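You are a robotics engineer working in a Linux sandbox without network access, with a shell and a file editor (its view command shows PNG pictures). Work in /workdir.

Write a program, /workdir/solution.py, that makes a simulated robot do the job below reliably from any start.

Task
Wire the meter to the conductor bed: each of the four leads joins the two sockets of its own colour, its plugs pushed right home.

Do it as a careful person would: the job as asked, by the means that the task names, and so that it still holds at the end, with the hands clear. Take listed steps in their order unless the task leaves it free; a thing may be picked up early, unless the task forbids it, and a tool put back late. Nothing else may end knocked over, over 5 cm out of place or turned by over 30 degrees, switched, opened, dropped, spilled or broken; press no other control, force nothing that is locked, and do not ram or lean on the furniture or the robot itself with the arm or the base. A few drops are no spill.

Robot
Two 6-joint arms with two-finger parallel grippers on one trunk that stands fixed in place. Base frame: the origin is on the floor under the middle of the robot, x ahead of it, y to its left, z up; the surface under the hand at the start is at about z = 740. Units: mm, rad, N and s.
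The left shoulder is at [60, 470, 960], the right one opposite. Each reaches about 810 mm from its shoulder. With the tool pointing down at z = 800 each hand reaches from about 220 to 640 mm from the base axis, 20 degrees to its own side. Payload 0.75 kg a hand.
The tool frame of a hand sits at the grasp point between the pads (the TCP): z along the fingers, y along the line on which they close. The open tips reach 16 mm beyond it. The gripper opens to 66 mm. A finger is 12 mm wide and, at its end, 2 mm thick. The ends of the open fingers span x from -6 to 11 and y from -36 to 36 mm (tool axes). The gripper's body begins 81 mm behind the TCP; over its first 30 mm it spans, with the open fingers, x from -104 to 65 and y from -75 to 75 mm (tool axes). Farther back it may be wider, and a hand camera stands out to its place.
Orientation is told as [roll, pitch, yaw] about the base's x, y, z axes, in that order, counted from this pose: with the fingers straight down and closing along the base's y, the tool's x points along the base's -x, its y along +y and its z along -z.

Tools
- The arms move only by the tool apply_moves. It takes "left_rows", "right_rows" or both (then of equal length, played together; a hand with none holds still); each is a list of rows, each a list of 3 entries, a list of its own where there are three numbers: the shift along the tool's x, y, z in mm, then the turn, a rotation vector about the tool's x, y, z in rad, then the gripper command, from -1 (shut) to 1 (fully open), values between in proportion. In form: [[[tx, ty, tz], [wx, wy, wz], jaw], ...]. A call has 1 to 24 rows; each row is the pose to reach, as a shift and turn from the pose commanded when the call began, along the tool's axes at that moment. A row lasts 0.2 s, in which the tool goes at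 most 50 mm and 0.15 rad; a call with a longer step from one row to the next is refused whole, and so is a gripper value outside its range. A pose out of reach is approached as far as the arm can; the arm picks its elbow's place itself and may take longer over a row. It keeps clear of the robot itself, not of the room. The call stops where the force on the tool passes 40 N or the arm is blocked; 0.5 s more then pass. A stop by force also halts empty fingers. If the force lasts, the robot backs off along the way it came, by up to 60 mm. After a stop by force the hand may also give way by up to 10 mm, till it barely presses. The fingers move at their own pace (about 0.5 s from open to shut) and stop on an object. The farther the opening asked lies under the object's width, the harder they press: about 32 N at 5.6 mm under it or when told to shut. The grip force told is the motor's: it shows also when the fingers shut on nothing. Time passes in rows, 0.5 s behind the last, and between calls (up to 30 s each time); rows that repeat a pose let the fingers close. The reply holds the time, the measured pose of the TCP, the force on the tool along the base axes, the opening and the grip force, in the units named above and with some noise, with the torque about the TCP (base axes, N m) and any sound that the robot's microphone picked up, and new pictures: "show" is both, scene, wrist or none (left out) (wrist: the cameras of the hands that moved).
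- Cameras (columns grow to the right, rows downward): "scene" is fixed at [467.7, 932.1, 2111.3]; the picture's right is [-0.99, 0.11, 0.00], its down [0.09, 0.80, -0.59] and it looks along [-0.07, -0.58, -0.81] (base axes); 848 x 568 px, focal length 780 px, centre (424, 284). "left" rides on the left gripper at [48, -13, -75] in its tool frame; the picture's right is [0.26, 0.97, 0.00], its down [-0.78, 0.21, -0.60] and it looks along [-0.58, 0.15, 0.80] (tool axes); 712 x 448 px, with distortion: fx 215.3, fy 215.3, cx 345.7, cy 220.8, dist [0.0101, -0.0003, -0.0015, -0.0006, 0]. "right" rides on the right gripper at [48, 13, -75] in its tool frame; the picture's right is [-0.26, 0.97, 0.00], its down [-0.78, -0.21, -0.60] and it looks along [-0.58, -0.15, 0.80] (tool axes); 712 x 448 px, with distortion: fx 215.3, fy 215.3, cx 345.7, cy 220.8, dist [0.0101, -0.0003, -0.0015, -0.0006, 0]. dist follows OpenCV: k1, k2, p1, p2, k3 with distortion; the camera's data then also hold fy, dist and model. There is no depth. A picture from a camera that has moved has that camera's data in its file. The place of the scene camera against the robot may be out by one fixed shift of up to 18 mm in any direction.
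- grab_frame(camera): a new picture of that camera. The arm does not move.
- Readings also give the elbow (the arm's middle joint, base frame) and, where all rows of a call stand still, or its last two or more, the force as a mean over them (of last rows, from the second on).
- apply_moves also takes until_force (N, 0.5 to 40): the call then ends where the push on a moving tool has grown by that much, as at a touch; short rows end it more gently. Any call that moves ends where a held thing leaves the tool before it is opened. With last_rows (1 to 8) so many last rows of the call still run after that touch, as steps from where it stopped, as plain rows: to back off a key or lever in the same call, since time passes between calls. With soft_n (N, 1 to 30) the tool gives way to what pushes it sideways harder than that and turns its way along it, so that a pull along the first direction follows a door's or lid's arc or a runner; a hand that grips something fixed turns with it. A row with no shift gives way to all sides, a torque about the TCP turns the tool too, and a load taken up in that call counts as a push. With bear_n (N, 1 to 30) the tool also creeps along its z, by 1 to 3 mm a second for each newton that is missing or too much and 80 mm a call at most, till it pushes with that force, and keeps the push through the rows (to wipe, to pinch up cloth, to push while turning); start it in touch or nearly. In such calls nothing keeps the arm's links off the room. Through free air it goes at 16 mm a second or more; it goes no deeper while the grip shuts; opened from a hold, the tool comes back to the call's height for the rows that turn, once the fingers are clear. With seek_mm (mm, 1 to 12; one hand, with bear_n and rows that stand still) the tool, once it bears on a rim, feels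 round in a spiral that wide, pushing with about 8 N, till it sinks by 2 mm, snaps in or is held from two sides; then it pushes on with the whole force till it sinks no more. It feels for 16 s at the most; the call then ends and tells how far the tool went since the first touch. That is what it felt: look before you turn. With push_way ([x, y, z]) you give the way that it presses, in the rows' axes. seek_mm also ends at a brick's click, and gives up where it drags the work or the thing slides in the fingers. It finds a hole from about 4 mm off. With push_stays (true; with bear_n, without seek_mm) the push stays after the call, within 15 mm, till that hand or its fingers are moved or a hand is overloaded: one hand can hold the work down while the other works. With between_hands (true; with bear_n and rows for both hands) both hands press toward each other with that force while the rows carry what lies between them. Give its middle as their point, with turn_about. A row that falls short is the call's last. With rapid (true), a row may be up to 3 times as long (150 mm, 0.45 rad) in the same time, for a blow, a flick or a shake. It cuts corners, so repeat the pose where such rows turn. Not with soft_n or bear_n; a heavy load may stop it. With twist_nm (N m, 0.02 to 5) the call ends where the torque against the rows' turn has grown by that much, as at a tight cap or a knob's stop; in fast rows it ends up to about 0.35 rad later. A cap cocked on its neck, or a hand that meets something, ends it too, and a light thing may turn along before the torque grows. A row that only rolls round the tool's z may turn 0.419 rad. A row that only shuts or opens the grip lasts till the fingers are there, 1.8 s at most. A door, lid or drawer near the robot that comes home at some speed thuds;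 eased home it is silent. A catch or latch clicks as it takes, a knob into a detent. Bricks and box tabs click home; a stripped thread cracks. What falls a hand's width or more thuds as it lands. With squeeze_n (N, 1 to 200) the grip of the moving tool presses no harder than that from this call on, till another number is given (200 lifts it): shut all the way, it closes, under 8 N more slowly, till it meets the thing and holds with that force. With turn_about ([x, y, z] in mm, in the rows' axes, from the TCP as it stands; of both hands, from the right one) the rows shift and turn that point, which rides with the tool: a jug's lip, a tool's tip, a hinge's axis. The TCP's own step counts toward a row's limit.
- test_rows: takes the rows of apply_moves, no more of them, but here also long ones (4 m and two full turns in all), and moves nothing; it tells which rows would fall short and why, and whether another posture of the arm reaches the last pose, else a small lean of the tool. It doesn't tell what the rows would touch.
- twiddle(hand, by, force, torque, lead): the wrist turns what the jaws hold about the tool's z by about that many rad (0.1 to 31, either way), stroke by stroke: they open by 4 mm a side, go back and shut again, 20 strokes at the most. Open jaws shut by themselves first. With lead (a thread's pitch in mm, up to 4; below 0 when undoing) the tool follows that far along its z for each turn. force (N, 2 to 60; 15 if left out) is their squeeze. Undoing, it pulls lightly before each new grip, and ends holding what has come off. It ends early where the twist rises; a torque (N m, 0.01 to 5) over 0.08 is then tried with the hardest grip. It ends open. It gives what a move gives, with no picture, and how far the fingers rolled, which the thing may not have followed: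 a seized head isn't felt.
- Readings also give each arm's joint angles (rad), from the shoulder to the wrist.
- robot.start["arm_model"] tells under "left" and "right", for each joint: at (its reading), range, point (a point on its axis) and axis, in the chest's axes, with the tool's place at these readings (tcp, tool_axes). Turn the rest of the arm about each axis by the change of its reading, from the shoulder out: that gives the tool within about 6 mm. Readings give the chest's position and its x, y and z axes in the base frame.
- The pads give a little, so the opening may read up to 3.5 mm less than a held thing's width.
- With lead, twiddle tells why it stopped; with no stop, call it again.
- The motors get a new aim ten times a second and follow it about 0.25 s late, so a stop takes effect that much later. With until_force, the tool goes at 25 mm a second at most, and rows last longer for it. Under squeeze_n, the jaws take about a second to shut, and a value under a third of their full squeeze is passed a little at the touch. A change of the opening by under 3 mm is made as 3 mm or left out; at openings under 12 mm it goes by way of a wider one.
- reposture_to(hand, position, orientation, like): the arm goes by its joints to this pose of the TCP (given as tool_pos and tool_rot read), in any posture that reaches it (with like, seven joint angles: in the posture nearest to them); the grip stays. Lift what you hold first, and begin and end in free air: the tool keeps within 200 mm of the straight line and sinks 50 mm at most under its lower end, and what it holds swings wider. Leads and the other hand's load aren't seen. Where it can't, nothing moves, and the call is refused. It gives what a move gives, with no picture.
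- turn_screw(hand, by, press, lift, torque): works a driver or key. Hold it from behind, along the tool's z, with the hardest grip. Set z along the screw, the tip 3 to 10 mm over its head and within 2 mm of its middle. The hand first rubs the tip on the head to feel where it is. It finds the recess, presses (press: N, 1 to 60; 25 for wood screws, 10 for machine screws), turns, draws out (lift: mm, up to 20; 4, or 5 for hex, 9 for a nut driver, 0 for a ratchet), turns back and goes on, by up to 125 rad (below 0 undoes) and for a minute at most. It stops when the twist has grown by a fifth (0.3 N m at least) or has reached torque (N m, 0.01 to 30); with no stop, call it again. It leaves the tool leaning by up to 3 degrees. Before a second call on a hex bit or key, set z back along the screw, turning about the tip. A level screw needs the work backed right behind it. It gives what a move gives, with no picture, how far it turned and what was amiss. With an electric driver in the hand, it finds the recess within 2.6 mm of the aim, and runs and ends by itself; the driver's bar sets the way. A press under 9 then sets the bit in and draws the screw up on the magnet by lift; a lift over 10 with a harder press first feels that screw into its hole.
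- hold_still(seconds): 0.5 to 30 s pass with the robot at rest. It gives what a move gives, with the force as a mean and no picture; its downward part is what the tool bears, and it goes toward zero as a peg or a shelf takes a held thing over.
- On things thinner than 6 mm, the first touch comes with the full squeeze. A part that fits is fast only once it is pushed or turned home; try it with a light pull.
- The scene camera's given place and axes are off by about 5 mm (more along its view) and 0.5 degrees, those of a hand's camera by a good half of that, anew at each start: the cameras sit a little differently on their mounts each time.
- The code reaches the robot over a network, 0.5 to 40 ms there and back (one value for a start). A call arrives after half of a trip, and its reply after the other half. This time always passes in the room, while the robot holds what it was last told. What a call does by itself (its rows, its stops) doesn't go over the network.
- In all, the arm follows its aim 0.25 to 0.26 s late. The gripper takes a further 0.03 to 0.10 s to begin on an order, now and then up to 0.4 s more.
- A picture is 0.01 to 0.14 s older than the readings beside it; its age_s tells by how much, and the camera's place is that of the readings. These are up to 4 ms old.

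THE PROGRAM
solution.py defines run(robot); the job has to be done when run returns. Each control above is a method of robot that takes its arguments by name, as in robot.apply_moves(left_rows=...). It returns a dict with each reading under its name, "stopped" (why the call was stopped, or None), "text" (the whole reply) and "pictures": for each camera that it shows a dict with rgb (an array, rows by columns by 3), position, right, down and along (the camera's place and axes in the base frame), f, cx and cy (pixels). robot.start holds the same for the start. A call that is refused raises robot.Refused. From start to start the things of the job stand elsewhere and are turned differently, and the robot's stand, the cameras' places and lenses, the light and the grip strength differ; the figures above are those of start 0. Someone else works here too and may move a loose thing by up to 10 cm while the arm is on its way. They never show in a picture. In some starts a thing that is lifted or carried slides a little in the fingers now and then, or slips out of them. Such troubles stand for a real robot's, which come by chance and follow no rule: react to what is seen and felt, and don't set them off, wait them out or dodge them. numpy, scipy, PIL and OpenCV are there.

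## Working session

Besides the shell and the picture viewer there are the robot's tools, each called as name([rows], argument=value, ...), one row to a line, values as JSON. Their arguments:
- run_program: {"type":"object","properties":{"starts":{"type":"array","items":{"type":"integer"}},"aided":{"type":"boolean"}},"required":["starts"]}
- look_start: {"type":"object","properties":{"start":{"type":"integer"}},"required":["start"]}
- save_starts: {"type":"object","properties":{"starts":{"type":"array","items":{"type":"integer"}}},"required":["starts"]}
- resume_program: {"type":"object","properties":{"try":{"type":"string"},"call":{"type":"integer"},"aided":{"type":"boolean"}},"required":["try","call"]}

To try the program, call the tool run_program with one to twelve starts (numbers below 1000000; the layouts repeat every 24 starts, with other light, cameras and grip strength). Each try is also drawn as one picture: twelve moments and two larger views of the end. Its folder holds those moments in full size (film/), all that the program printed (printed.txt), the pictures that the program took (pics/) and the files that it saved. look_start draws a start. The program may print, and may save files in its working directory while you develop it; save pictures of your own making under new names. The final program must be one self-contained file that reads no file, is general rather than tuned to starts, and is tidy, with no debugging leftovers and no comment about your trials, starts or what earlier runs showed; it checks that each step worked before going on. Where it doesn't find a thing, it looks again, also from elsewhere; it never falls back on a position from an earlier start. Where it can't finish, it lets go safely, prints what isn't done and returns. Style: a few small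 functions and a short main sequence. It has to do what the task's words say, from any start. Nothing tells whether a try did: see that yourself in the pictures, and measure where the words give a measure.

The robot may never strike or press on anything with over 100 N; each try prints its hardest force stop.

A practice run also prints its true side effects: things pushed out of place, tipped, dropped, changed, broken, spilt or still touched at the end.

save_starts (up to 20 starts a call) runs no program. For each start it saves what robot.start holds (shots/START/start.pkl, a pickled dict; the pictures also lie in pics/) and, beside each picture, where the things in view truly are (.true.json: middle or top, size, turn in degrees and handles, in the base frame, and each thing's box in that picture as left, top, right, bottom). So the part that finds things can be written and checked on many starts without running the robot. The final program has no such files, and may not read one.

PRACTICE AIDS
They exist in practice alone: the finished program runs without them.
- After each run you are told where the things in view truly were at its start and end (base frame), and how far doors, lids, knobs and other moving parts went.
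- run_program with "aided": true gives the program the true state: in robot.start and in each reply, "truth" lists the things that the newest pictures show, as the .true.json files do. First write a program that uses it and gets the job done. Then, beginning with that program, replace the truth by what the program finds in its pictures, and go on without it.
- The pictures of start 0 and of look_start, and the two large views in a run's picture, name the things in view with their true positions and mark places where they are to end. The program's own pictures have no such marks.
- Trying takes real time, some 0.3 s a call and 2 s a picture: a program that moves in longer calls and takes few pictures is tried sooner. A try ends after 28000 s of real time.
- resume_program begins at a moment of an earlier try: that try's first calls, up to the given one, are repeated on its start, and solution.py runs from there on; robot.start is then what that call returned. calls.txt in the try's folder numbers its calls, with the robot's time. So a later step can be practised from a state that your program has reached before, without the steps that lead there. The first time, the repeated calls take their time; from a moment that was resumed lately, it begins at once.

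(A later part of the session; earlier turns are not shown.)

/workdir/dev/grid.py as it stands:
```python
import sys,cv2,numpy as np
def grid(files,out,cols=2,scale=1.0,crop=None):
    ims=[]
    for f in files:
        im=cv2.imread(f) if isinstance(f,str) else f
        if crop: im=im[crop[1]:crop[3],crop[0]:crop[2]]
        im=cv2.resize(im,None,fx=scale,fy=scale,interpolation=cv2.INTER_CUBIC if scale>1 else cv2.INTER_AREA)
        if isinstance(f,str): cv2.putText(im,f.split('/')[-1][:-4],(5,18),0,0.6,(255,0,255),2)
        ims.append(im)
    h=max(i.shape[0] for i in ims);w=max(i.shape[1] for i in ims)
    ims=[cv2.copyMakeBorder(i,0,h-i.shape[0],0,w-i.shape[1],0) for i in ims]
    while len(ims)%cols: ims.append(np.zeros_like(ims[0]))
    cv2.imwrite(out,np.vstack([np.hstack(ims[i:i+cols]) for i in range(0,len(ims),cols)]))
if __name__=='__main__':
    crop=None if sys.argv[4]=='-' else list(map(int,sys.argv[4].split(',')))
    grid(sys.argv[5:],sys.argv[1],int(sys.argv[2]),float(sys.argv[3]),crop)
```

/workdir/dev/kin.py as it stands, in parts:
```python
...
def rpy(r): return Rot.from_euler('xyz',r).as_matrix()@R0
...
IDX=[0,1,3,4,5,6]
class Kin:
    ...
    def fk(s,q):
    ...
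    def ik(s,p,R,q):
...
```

run_program(starts=[0,3])

```text
start 0: the program ran to its end; ended at 320 s after 318 calls; force stops 0; side effects: none; picture: runs/006_start0/film.png
truly, at the start (base frame, mm): blue meter lead middle [406.0, 169.0, 743.0]; blue banana plug middle [389.0, 11.0, 746.0], turned 97.0 degrees; blue banana plug middle [443.0, 14.0, 746.0], turned 143.0 degrees; red meter lead middle [227.0, 230.0, 743.0]; red banana plug middle [222.0, 70.0, 746.0], turned 69.0 degrees; red banana plug middle [276.0, 78.0, 746.0], turned 88.0 degrees; black meter lead middle [337.0, -324.0, 744.0]; black banana plug middle [412.0, -182.0, 746.0], turned 54.0 degrees; black banana plug middle [453.0, -215.0, 746.0], turned -171.0 degrees; yellow meter lead middle [335.0, -230.0, 744.0]; yellow banana plug middle [249.0, -94.0, 746.0], turned -153.0 degrees; yellow banana plug middle [300.0, -77.0, 746.0], turned -158.0 degrees
truly, at the end (base frame, mm): blue meter lead middle [406.0, 169.0, 743.0]; blue banana plug middle [389.0, 11.0, 746.0], turned 97.0 degrees; blue banana plug middle [443.0, 14.0, 746.0], turned 143.0 degrees; red meter lead middle [227.0, 230.0, 743.0]; red banana plug middle [222.0, 70.0, 746.0], turned 69.0 degrees; red banana plug middle [276.0, 78.0, 746.0], turned 88.0 degrees; black meter lead middle [337.0, -324.0, 744.0]; black banana plug middle [412.0, -182.0, 746.0], turned 54.0 degrees; black banana plug middle [453.0, -215.0, 746.0], turned -171.0 degrees; yellow meter lead middle [335.0, -230.0, 744.0]; yellow banana plug middle [249.0, -94.0, 746.0], turned -153.0 degrees; yellow banana plug middle [300.0, -77.0, 746.0], turned -158.0 degrees
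time: 1.2
left_tool_pos: [395.3, 124.1, 844.3]
left_tool_rot: [0.016, 0.015, -0.002]
left_force: [-7.1, 6.2, 2.3]
left_ft_torque: [0.17, 0.13, 0.0]
left_width: 66.0
left_grasp_force: 0.1
left_joint angles: [0.801, 0.59, 0.0, 1.436, 0.002, 1.136, 0.798]
left_elbow: [211.0, 314.9, 1176.0]
right_tool_pos: [330.9, -120.4, 998.5]
right_tool_rot: [-0.012, 0.011, 0.004]
right_force: [-0.7, -1.6, 0.6]
right_ft_torque: [0.03, -0.1, -0.01]
right_width: 66.0
right_grasp_force: 0.2
right_joint angles: [0.911, 0.305, 0.0, 1.365, 0.002, 1.487, 0.906]
right_elbow: [149.9, -354.1, 1228.0]
chest position: [0.2, 0.1, 960.1]
chest axes: [[1.0, 0.0, 0.0], [0.0, 1.0, 0.0], [0.0, 0.0, 1.0]]

start 3: the program ran to its end; ended at 324 s after 318 calls; force stops 0; side effects: none; picture: runs/006_start3/film.png
truly, at the start (base frame, mm): blue meter lead middle [401.0, 284.0, 743.0]; blue banana plug middle [460.0, 128.0, 746.0], turned 86.0 degrees; blue banana plug middle [502.0, 172.0, 746.0], turned 45.0 degrees; red meter lead middle [387.0, 348.0, 744.0]; red banana plug middle [393.0, 189.0, 746.0], turned -78.0 degrees; red banana plug middle [432.0, 197.0, 746.0], turned -162.0 degrees; black meter lead middle [361.0, -154.0, 743.0]; black banana plug middle [369.0, 9.0, 746.0], turned -69.0 degrees; black banana plug middle [418.0, -15.0, 746.0], turned -169.0 degrees; yellow meter lead middle [278.0, -336.0, 743.0]; yellow banana plug middle [271.0, -177.0, 746.0], turned -71.0 degrees; yellow banana plug middle [324.0, -184.0, 746.0], turned 179.0 degrees
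truly, at the end (base frame, mm): blue meter lead middle [401.0, 284.0, 743.0]; blue banana plug middle [460.0, 128.0, 746.0], turned 86.0 degrees; blue banana plug middle [502.0, 172.0, 746.0], turned 45.0 degrees; red meter lead middle [387.0, 348.0, 744.0]; red banana plug middle [393.0, 189.0, 746.0], turned -78.0 degrees; red banana plug middle [432.0, 197.0, 746.0], turned -162.0 degrees; black meter lead middle [361.0, -154.0, 743.0]; black banana plug middle [369.0, 9.0, 746.0], turned -69.0 degrees; black banana plug middle [418.0, -15.0, 746.0], turned -169.0 degrees; yellow meter lead middle [278.0, -336.0, 743.0]; yellow banana plug middle [271.0, -177.0, 746.0], turned -71.0 degrees; yellow banana plug middle [324.0, -184.0, 746.0], turned 179.0 degrees
time: 1.4
left_tool_pos: [399.1, 120.6, 847.8]
left_tool_rot: [0.004, 0.005, 0.004]
left_force: [0.9, -0.7, 3.8]
left_ft_torque: [0.12, 0.18, 0.05]
left_width: 66.0
left_grasp_force: 0.1
left_joint angles: [0.799, 0.592, 0.0, 1.421, 0.002, 1.136, 0.803]
left_elbow: [210.9, 314.1, 1176.1]
right_tool_pos: [335.4, -108.6, 997.9]
right_tool_rot: [-0.012, 0.009, 0.005]
right_force: [2.9, 3.6, 1.6]
right_ft_torque: [-0.18, 0.2, 0.0]
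right_width: 66.0
right_grasp_force: 0.0
right_joint angles: [0.92, 0.347, 0.0, 1.304, 0.0, 1.504, 0.915]
right_elbow: [156.0, -343.9, 1222.0]
chest position: [0.0, 0.2, 960.0]
chest axes: [[1.0, 0.0, 0.0], [0.0, 1.0, 0.0], [0.0, 0.0, 1.0]]
```

```bash
ls /workdir/runs; python3 -c "import matplotlib; print(matplotlib.__version__)"
```

```text
002_start1
004_start0
005_start0
006_start0
006_start3Traceback (most recent call last):
  File "<string>", line 1, in <module>
    import matplotlib; print(matplotlib.__version__)
    ^^^^^^^^^^^^^^^^^
ModuleNotFoundError: No module named 'matplotlib'
```

```bash
cd /workdir; cat > dev/id1.py <<'E'
import sys,pickle,numpy as np
sys.path.insert(0,'dev')
from kin import *
np.set_printoptions(precision=1,suppress=True,linewidth=200)
st=sys.argv[1]
S=pickle.load(open(f'shots/{st}/start.pkl','rb'));K=Kin(S,'left')
log=pickle.load(open(f'runs/006_start{st}/log.pkl','rb'))
q00=log[0][1]
D=[]
for tag,qc,r in log:
    q=np.array(r['left_joint angles'])[IDX]
    p,R,J=K.fk(q)
    e=p-r['left_tool_pos']
    q2,_=K.ik(np.array(r['left_tool_pos']),rpy(r['left_tool_rot']),q)
    J=J.copy();J[:3]/=1000
    tau=J.T@np.r_[r['left_force'],r['left_ft_torque']]
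    D.append((tag,qc,q,q2,tau,e))
for tag,qc,q,q2,tau,e in D:
    if tag in('j0','j1','j4'):
        j=int(tag[1]);print(tag,'%.0f:%.1f(%.2f)'%((qc-q00)[j]*1000,(q2-q00)[j]*1000,tau[j]),end=' ')
    if tag in('hold','end','init'): print('\n',tag,(q-qc)*1000,(q2-q)*1000,tau*10,e)
B=[d for d in D if d[0] in('big','small')]
for d in B[:12]+B[-8:]: print(d[0],(d[2]-d[1])*1000,d[4]*10,d[5])
X=np.array([d[2]-d[1] for d in B]);T=np.array([d[4] for d in B])
for j in range(6):
    a=np.polyfit(T[:,j],X[:,j]*1000,1);print(j,'mrad/Nm',a,'res',np.std(X[:,j]*1000-np.polyval(a,T[:,j])).round(2),'pcts',np.percentile(X[:,j]*1000,[2,10,25,50,75,90,98]))
E
python3 dev/id1.py 0; python3 dev/id1.py 3 | tail -6
```

```text
 init [-0.6  3.4 16.8  1.3 -1.4 -0.7] [ 1.1  0.   0.2 -1.   0.8 -1. ] [ 1.   5.7 29.2  0.4 21.2  0. ] [0.4 0.1 0.1]
j0 6:0.5(-0.37) j0 12:11.2(-0.58) j0 18:15.8(-0.43) j0 24:23.2(-0.11) j0 30:28.0(0.24) j0 36:33.7(-0.06) j0 42:40.0(0.06) j0 48:44.4(-0.37) j0 42:44.1(0.59) j0 36:39.2(0.33) j0 30:34.5(-0.20) j0 24:27.4(-0.10) j0 18:20.4(0.05) j0 12:15.0(0.39) j0 6:5.4(-0.15) j0 0:2.5(-0.15) j0 -6:-6.8(-0.20) j0 -12:-8.0(-0.24) j0 -18:-14.0(-0.12) j0 -24:-19.3(0.28) j0 -30:-24.8(-0.14) j0 -36:-33.3(0.05) j0 -42:-39.4(0.61) j0 -48:-45.4(0.30) j0 -42:-45.7(0.15) j0 -36:-39.9(0.17) j0 -30:-33.8(-0.34) j0 -24:-27.7(-0.17) j0 -18:-19.8(-0.27) j0 -12:-14.1(0.48) j0 -6:-8.2(-0.21) j0 0:-3.2(-0.19) j1 6:12.7(-1.35) j1 12:15.6(-0.73) j1 18:28.9(0.96) j1 24:28.8(-1.09) j1 30:34.9(0.14) j1 36:42.4(0.12) j1 42:47.1(-1.47) j1 48:55.6(-0.57) j1 42:55.4(-0.75) j1 36:55.4(0.51) j1 30:55.5(0.64) j1 24:55.1(1.85) j1 18:53.2(0.95) j1 12:49.4(1.95) j1 6:42.0(0.66) j1 0:42.8(2.63) j1 -6:30.6(0.82) j1 -12:25.8(1.51) j1 -18:25.3(2.66) j1 -24:15.9(0.72) j1 -30:9.3(0.41) j1 -36:5.5(1.72) j1 -42:-4.1(-0.12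) j1 -48:-6.0(1.66) j1 -42:-8.2(0.05) j1 -36:-9.1(-0.13) j1 -30:-8.0(0.35) j1 -24:-8.7(0.42) j1 -18:-8.5(0.20) j1 -12:-3.8(-0.01) j1 -6:3.9(-0.92) j1 0:8.4(-1.61) j4 15:17.5(1.39) j4 30:22.6(-0.44) j4 45:40.4(0.41) j4 60:59.3(1.29) j4 75:78.5(1.27) j4 90:78.0(-0.36) j4 105:102.3(1.03) j4 120:120.8(1.93) j4 105:112.3(1.23) j4 90:99.0(1.59) j4 75:77.3(-0.82) j4 60:73.5(1.36) j4 45:49.7(-0.11) j4 30:33.9(-0.45) j4 15:19.8(0.14) j4 0:7.5(0.35) j4 -15:-10.7(0.66) j4 -30:-19.6(1.99) j4 -45:-40.6(0.20) j4 -60:-50.1(1.59) j4 -75:-69.6(0.55) j4 -90:-81.1(0.88) j4 -105:-103.7(-0.27) j4 -120:-116.2(-0.39) j4 -105:-115.0(-1.28) j4 -90:-99.0(-0.94) j4 -75:-81.9(-0.73) j4 -60:-60.7(1.49) j4 -45:-53.1(-0.49) j4 -30:-27.2(1.65) j4 -15:-23.3(-1.01) j4 0:-5.6(-0.29) 
 hold [-0.6 20.4 -1.2 -0.7 -2.4 -0.7] [-0.3  2.  -0.5  1.   1.6 -0.5] [ 2.9 -2.6 -2.6  1.8 -1.8  0.2] [ 0.3 -0.2  0.8]

 hold [-0.6 22.4  0.8 -0.7 -2.4 -0.7] [-0.2 -0.3 -2.2  1.   1.4 -0.3] [-3.2 -3.8 -5.1 -0.9 -3.1 -0. ] [-0.3  0.4 -0.7]

 hold [-0.6 22.4  0.8 -0.7 -2.4 -0.7] [-0.3 -0.5 -1.7  1.   1.2 -0.5] [-1.6  2.2  1.6 -0.1 -0.5 -0.1] [-0.3  0.3 -0.7]

 end [ 1.4 11.4  7.8 -2.7 -2.4 -2.7] [-0.5 -0.1  0.8 -0.2 -0.5  1.8] [-1.2  3.7 31.9  0.6 20.6  0.3] [-0.1 -0.3  0.2]
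big [ -6.9  43.7 -12.6  10.1   6.9 -10.8] [  5.3   9.9 -30.6  -0.4 -21.4   0.6] [0.2 0.  0.1]
small [ -9.1  17.6 -10.6   4.2  -1.5  -1.9] [  0.8 -14.2 -11.8   0.2  -1.4   1. ] [ 0.4  0.1 -0. ]
big [  2.3  30.3 -11.4  -1.4   4.7   2.8] [  2.5   4.  -25.2  -0.4 -13.8  -1. ] [0.1 0.2 0.3]
small [ 2.1 29.7 -6.6 -6.1  0.8  2.2] [  2.9   4.5 -25.4  -0.  -14.1  -0.9] [0.  0.4 0. ]
big [-6.2 10.3  5.4  4.9 -4.3 -6.7] [-2.2  0.5 24.3  1.7 13.6  0.4] [0.4 0.  0. ]
small [-1.7 19.4  1.   2.3  4.1  0.7] [-1.7 -1.5 -1.5  0.4  1.3  0.6] [-0.1  0.1 -0.2]
big [-5.4  7.  10.7 -3.3  2.   0.8] [-0.6  6.  28.7 -0.5 18.3 -0.6] [-0.2  0.2 -0.9]
small [-1.1 11.1  5.8 -5.9 -3.8 -4.4] [ 2.2  3.3 26.1  0.2 14.4 -0.9] [-0.5 -0.2  0. ]
big [ 6.5 34.5 -6.2 -4.9 -5.3 10. ] [  1.1   5.9 -26.5  -0.1 -16.   -0.5] [-0.  -0.2 -0.1]
small [ 1.2 27.3  4.  -4.7 -5.6  8.6] [-1.8 11.8 14.  -1.8  2.2 -0.4] [-0.1  0.2 -0.3]
big [ -8.2  43.4   1.4  -4.2  -3.6 -10.1] [ 2.9 18.7  6.3 -1.3 -4.7 -1.2] [-0.1  0.1 -0.3]
small [ -4.4  43.8 -12.4   3.6  -5.8  -2.8] [ -2.2   6.3 -24.9   2.  -19.7   0.9] [ 0.1 -0.2  0.2]
big [-2.9 36.7 -7.9  1.7 -0.1 -7.3] [  0.7   5.9 -23.    0.8 -11.6  -0.5] [-0.5  0.5  0. ]
small [ 0.  25.2 -9.   0.2 -9.9 -8. ] [  2.2  -6.3 -19.7   0.8  -9.7  -0.9] [-0.3 -0.   0.2]
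big [ -5.3  10.2  10.4   7.8 -10.8  -7.2] [ 0.7  6.6 28.9  1.3 13.5  0.4] [-0.2 -0.1 -0. ]
small [ 1.1 13.   6.9 -0.5 -5.4 -0.7] [-1.3  8.6 29.2  0.3 12.9  0.5] [-0.2 -0.  -0.1]
big [-1.4 14.8  7.6 -1.4 -5.   2. ] [-2.  15.3 39.   0.5 25.   0.3] [-0.2 -0.3  0.1]
small [-0.1 28.7 -4.7  1.9  8.   2.3] [ 3.7 12.4 28.1  3.1 19.4 -0.1] [-0.1 -0.3  0.2]
big [ -4.8  48.  -15.4  -3.1   3.7  -3.1] [ -5.    4.6 -36.3  -2.8 -25.6  -0.9] [ 0.1 -0.2  0.4]
small [  1.6  51.8 -16.7  -5.9  -2.4   7.1] [ -1.8   5.8 -33.7  -1.2 -27.   -0.5] [0.  0.1 0.3]
0 mrad/Nm [ 4.1 -1.2] res 4.18 pcts [-9.  -6.9 -4.5 -1.2  1.6  4.   7.3]
1 mrad/Nm [ 5.8 20.6] res 10.15 pcts [ 5.8 10.  12.3 19.4 32.  38.1 45.4]
2 mrad/Nm [ 2.6 -0.2] res 5.83 pcts [-16.2 -11.4  -5.7   1.1   5.9  10.   17.5]
3 mrad/Nm [14.5 -1.4] res 4.31 pcts [-9.8 -6.7 -4.3 -0.6  2.2  4.6  7.5]
4 mrad/Nm [-0.5 -1.9] res 6.27 pcts [-17.2  -8.9  -5.4  -1.5   2.3   5.1   9.6]
5 mrad/Nm [ 0.2 -0. ] res 6.62 pcts [-13.6  -9.4  -3.6   0.8   4.2   7.8  11.7]
0 mrad/Nm [-0.1 -1.7] res 3.33 pcts [-10.2  -5.6  -4.   -1.6   0.9   2.5   3.7]
1 mrad/Nm [ 3.9 20.5] res 10.41 pcts [ 8.3  9.9 12.  19.1 32.9 37.3 41.4]
2 mrad/Nm [2.9 0.8] res 4.64 pcts [-14.9  -9.1  -5.8   0.9   9.9  12.1  15.6]
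3 mrad/Nm [ 7.6 -0.2] res 3.87 pcts [-8.5 -4.9 -2.9 -0.2  2.7  4.8  7.5]
4 mrad/Nm [-0.2 -2.4] res 5.88 pcts [-13.7  -9.8  -6.5  -3.    1.5   5.    9.7]
5 mrad/Nm [ 7.4 -1.6] res 5.7 pcts [-11.4  -8.8  -5.2  -1.2   1.7   6.4  10.8]
```

```bash
cd /workdir; python3 - <<'E'
import cv2,numpy as np,sys
sys.path.insert(0,'dev')
from grid import grid
a=cv2.imread('runs/005_start0/pics/020_left.png')[90:340,270:420]
b=cv2.imread('runs/004_start0/pics/004_left.png')[10:160,205:375]
c=cv2.imread('runs/004_start0/pics/011_left.png')[60:240,500:680]
d=cv2.imread('runs/004_start0/pics/007_left.png')[230:420,220:420]
grid([a,b,c,d],'view/a.png',2,4)
E
```

```text
(no output)
```

View /workdir/view/a.png

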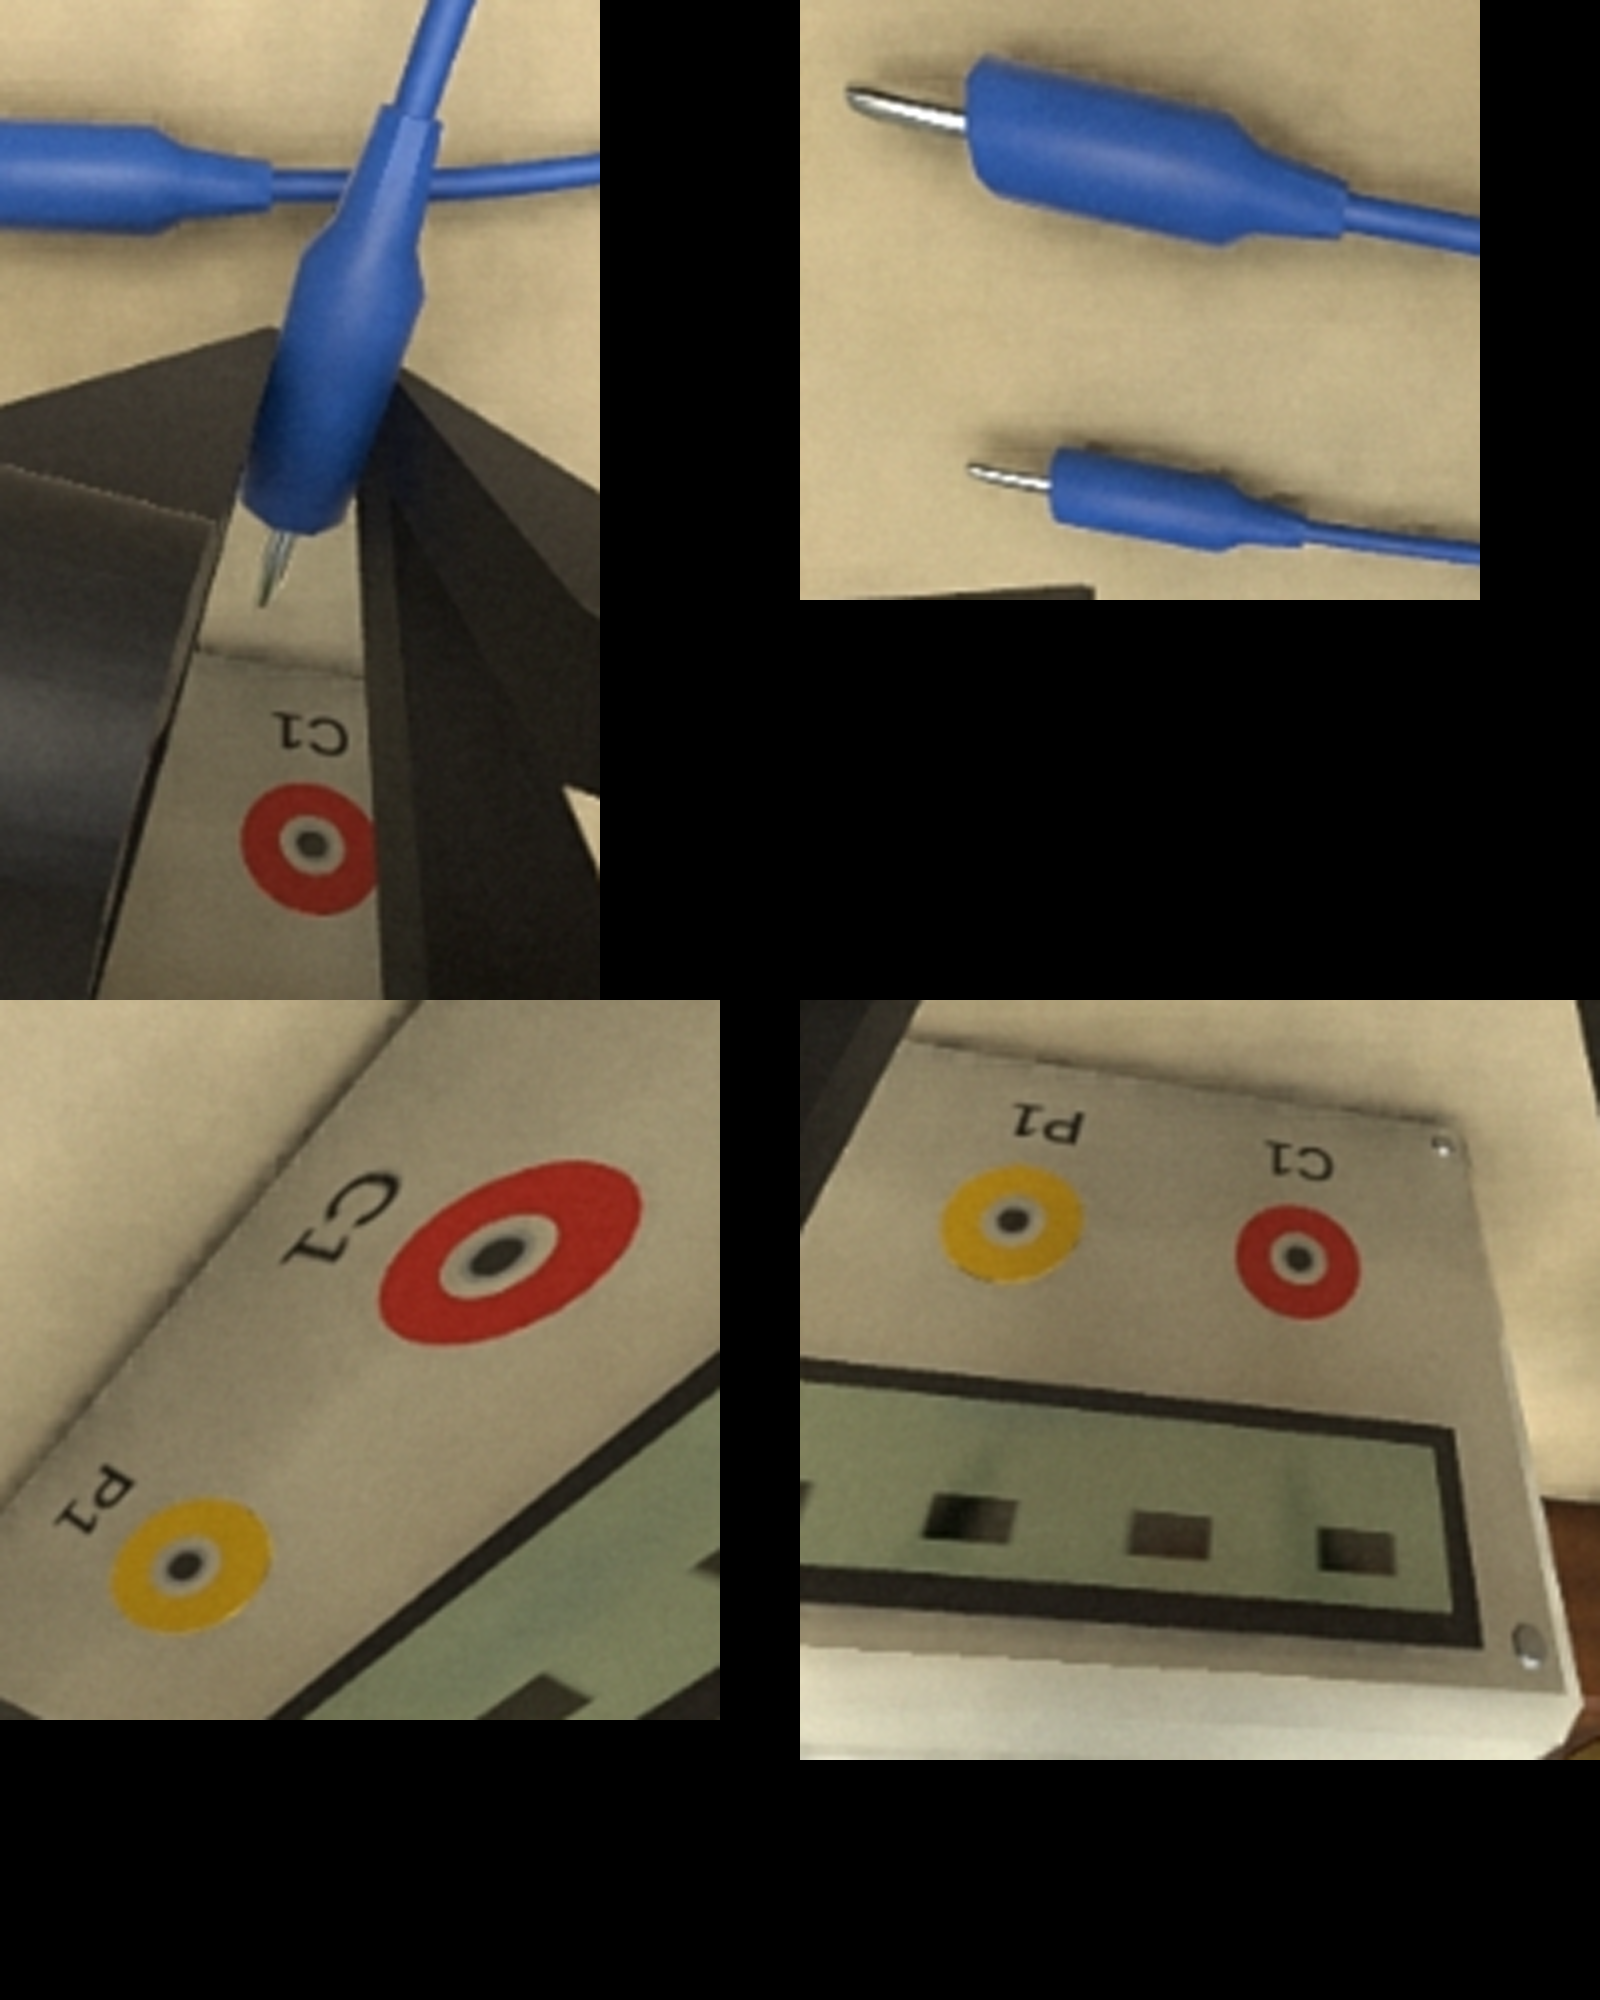

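```bash
cd /workdir; python3 - <<'E'
import cv2,numpy as np,sys
sys.path.insert(0,'dev')
from grid import grid
ims=[]
for i in range(24):
    a=cv2.imread(f'shots/{i}/pics/000_right.png')[170:330,240:480];b=cv2.imread(f'shots/{i}/pics/000_left.png')[170:330,215:455]
    im=np.hstack([a,b]).copy();cv2.putText(im,str(i),(5,18),0,0.6,(255,0,255),2);ims.append(im)
grid(ims,'view/a.png',3,1.3)
E
```

```text
(no output)
```

View /workdir/view/a.png

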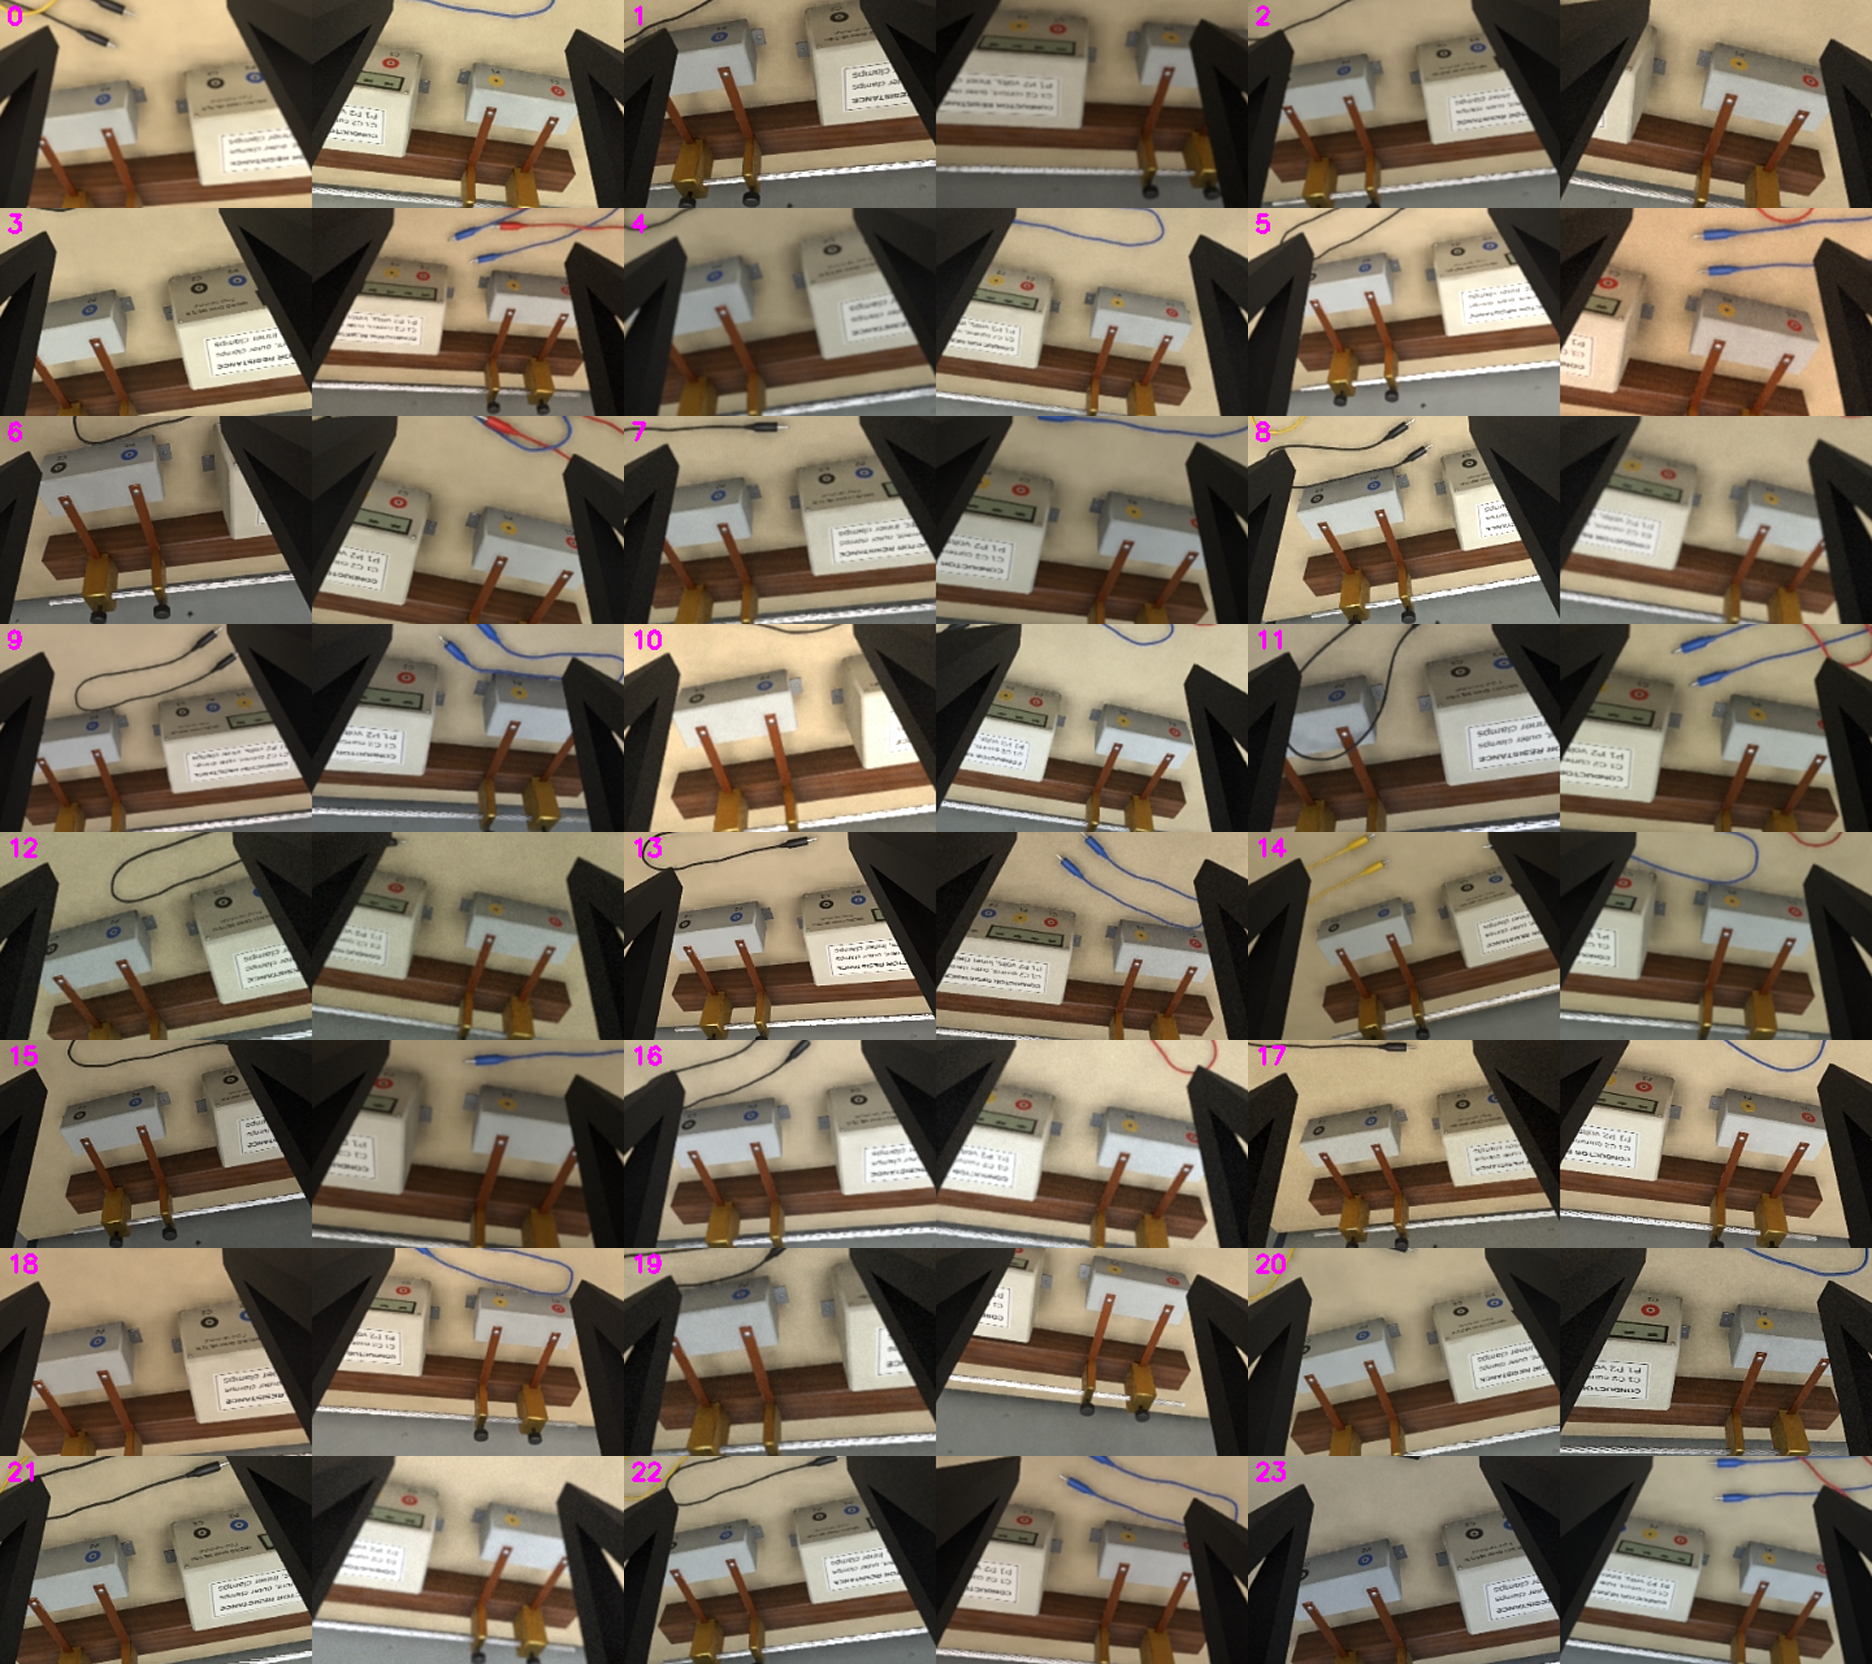

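```bash
cd /workdir; cat > dev/vis.py <<'E'
import numpy as np, cv2, json
from scipy.optimize import least_squares
from scipy.special import ndtr
from kin import *
def unit(v): return np.asarray(v,float)/np.linalg.norm(v,axis=-1,keepdims=True)
class View:
    def __init__(s,pic):
        s.rgb=np.asarray(pic['rgb']).astype(np.float32)
        s.c=np.array(pic['position'],float)
        s.M=Rot.from_matrix(np.array([pic['right'],pic['down'],pic['along']],float)).as_matrix()
        s.f=np.array([pic['f'],pic.get('fy',pic['f'])]);s.o=np.array([pic['cx'],pic['cy']])
        s.k=np.array(pic.get('dist',np.zeros(5)),float)
    def project(s,P):
        X=(np.asarray(P,float)-s.c)@s.M.T
        z=np.maximum(X[...,2],1e-3);x=X[...,0]/z;y=X[...,1]/z;r=np.minimum(x*x+y*y,9)
        k1,k2,p1,p2,k3=s.k;g=1+r*(k1+r*(k2+r*k3))
        return np.stack([x*g+2*p1*x*y+p2*(r+2*x*x),y*g+p1*(r+2*y*y)+2*p2*x*y],-1)*s.f+s.o
    def rays(s,uv):
        uv=np.asarray(uv,float);K=np.array([[s.f[0],0,s.o[0]],[0,s.f[1],s.o[1]],[0,0,1]])
        xy=cv2.undistortPoints(uv.reshape(-1,1,2),K,s.k).reshape(uv.shape)
        return unit(np.concatenate([xy,np.ones_like(xy[...,:1])],-1)@s.M)
    def sample(s,uv,img=None):
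        uv=np.asarray(uv,np.float32)
        return cv2.remap(s.rgb if img is None else img,uv[...,0],uv[...,1],cv2.INTER_LINEAR,borderMode=cv2.BORDER_CONSTANT)
def load(f):
    d=json.load(open(f[:-4]+'.json'));d['rgb']=cv2.imread(f)[...,::-1];return View(d)
E
cat > dev/tri.py <<'E'
import sys;sys.path.insert(0,'dev')
from vis import *
np.set_printoptions(precision=1,suppress=True,linewidth=200)
A='runs/004_start0/pics/%03d_left.png';B='runs/005_start0/pics/%03d_left.png'
obs={'mC1':[(A%2,296,257),(A%3,332,280),(A%4,338,235),(A%6,348,226),(A%7,344,295),(A%11,625,124),(B%17,334,324),(B%19,338,290),(B%20,348,301)],
'mP1':[(A%2,261,252),(A%3,286,273),(A%4,289,226),(A%6,289,215),(A%7,273,285),(A%11,546,202),(A%12,627,254),(B%16,618,278)],
'mC2':[(A%7,106,262),(B%19,98,252),(B%20,67,268)],
'bP1':[(A%2,394,272),(A%7,530,320),(A%8,272,302),(A%9,290,230)],
'bC1':[(A%8,413,318),(A%9,409,250),(B%19,623,335),(B%17,587,352)]}
for k,o in obs.items():
    V=[load(f) for f,_,_ in o];uv=np.array([x[1:] for x in o])
    r=least_squares(lambda P:np.concatenate([v.project(P)-u for v,u in zip(V,uv)]),[520,100,775])
    print(k,r.x,r.fun)
E
python3 dev/tri.py
```

```text
mC1 [519.5  76.8 784.8] [-1.3 -1.8 -1.1 -1.3 -1.1 -0.6  1.   1.1  0.6 -0.9  2.9  1.7 -1.5 -1.1  0.1 -2.   0.6 -0.7]
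mP1 [526.4  28.1 780.5] [-0.1 -1.6 -0.2 -0.9 -0.8 -2.4  1.3 -2.   1.1 -1.6  3.1 -0.   1.7  2.2 -1.8  1. ]
mC2 [518.4 -63.  790.5] [-0.3  1.5  0.2 -0.9  0.1 -0.5]
bP1 [522.8 233.1 782.7] [-0.3  1.1  0.   4.7  0.3 -2.2 -0.  -2.7]
bC1 [518.1 330.5 781.9] [ 0.1 -3.2  0.7 -1.4  0.6  3.1 -1.6  2.4]
```

```bash
cd /workdir; cat > dev/geo.py <<'E'
import sys;sys.path.insert(0,'dev')
from vis import *
import pickle
np.set_printoptions(precision=1,suppress=True,linewidth=200)
# finger tips in the tool frame
for st in (0,1,2,3):
  S=pickle.load(open(f'shots/{st}/start.pkl','rb'))
  for side in ('left','right'):
    v=View(S['pictures'][side]);R=rpy(S[side+'_tool_rot']);p=np.array(S[side+'_tool_pos'])
    print(st,side,R.T@(v.c-p),(v.M@R).round(3).tolist(),v.o,v.f,v.k*100)
S=pickle.load(open(f'shots/0/start.pkl','rb'));side='left'
v=View(S['pictures'][side]);R=rpy(S[side+'_tool_rot']);p=np.array(S[side+'_tool_pos'])
v.c=R.T@(v.c-p);v.M=v.M@R
def on(uv,y):
    d=v.rays(np.array(uv,float));return v.c+d*(y-v.c[1])/d[1]
for uv in [(278,157),(278,175),(165,385)]: print(uv,on(uv,-33))
for uv in [(417,193),(410,210),(460,405)]: print(uv,on(uv,33))
for uv in [(314,166),(314,180)]: print(uv,on(uv,-16.5))
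for uv in [(387,184),(380,203),(405,405)]: print(uv,on(uv,16.5))
for uv in [(360,215),(368,390)]: print(uv,on(uv,6))
for uv in [(330,210),(323,220),(273,440)]: print(uv,on(uv,-6))
E
python3 dev/geo.py; python3 - <<'E'
import cv2,numpy as np,sys
sys.path.insert(0,'dev')
from grid import grid
def g(f,c): return (255*(cv2.imread(f)[c]/255.)**0.55).astype(np.uint8)
a=cv2.resize(g('runs/005_start0/pics/021_right.png',np.s_[260:448,290:490]),None,fx=4,fy=4,interpolation=cv2.INTER_CUBIC)
b=cv2.resize(g('shots/12/pics/000_scene.png',np.s_[50:238,350:550]),None,fx=4,fy=4,interpolation=cv2.INTER_CUBIC)
c=cv2.resize(g('runs/005_start0/pics/005_left.png',np.s_[140:328,250:450]),None,fx=4,fy=4,interpolation=cv2.INTER_CUBIC)
d=cv2.resize(g('shots/23/pics/000_scene.png',np.s_[20:208,370:570]),None,fx=4,fy=4,interpolation=cv2.INTER_CUBIC)
grid([a,b,c,d],'view/a.png',2,1)
E
```

```text
0 left [ 47.9 -13.2 -75.1] [[0.255, 0.967, 0.0], [-0.776, 0.205, -0.597], [-0.577, 0.152, 0.802]] [345.7 220.8] [215.3 215.3] [ 1.  -0.  -0.1 -0.1  0. ]
0 right [ 48.1  12.6 -73.4] [[-0.257, 0.966, -0.001], [-0.775, -0.206, -0.597], [-0.577, -0.153, 0.802]] [345.7 220.8] [215.3 215.3] [ 1.  -0.  -0.1 -0.1  0. ]
1 left [ 48.6 -13.4 -75. ] [[0.258, 0.966, 0.0], [-0.776, 0.207, -0.596], [-0.576, 0.153, 0.803]] [345.7 220.8] [215.3 215.3] [ 1.  -0.  -0.1 -0.1  0. ]
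1 right [ 48.2  13.1 -73.3] [[-0.255, 0.967, 0.0], [-0.776, -0.205, -0.597], [-0.577, -0.152, 0.802]] [345.7 220.8] [215.3 215.3] [ 1.  -0.  -0.1 -0.1  0. ]
2 left [ 48.6 -12.7 -75.2] [[0.257, 0.966, 0.001], [-0.776, 0.207, -0.596], [-0.577, 0.152, 0.803]] [345.7 220.8] [215.3 215.3] [ 1.  -0.  -0.1 -0.1  0. ]
2 right [ 48.3  12.8 -73.3] [[-0.257, 0.966, -0.0], [-0.775, -0.206, -0.598], [-0.578, -0.153, 0.802]] [345.7 220.8] [215.3 215.3] [ 1.  -0.  -0.1 -0.1  0. ]
3 left [ 47.7 -13.2 -75.3] [[0.256, 0.967, -0.002], [-0.776, 0.205, -0.596], [-0.576, 0.154, 0.803]] [345.7 220.8] [215.3 215.3] [ 1.  -0.  -0.1 -0.1  0. ]
3 right [ 48.1  12.5 -73.1] [[-0.256, 0.967, -0.001], [-0.776, -0.207, -0.596], [-0.576, -0.152, 0.803]] [345.7 220.8] [215.3 215.3] [ 1.  -0.  -0.1 -0.1  0. ]
(278, 157) [  7.8 -33.   16.7]
(278, 175) [ -2.3 -33.   19.6]
(165, 385) [ -7.1 -33.  -61.1]
(417, 193) [ 7.2 33.  16. ]
(410, 210) [-1.6 33.  14.2]
(460, 405) [-12.9  33.  -58.9]
(314, 166) [ 14.9 -16.5   0.3]
(314, 180) [ -6.1 -16.5  30.6]
(387, 184) [ 9.1 16.5 13.6]
(380, 203) [-0.5 16.5 12.3]
(405, 405) [-10.6  16.5 -60.4]
(360, 215) [-1.1  6.  -0.6]
(368, 390) [ -5.9   6.  -59.6]
(330, 210) [-8.1 -6.   8.6]
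(323, 220) [-39.2  -6.   41.6]
(273, 440) [-237.8   -6.   -35.8]
```

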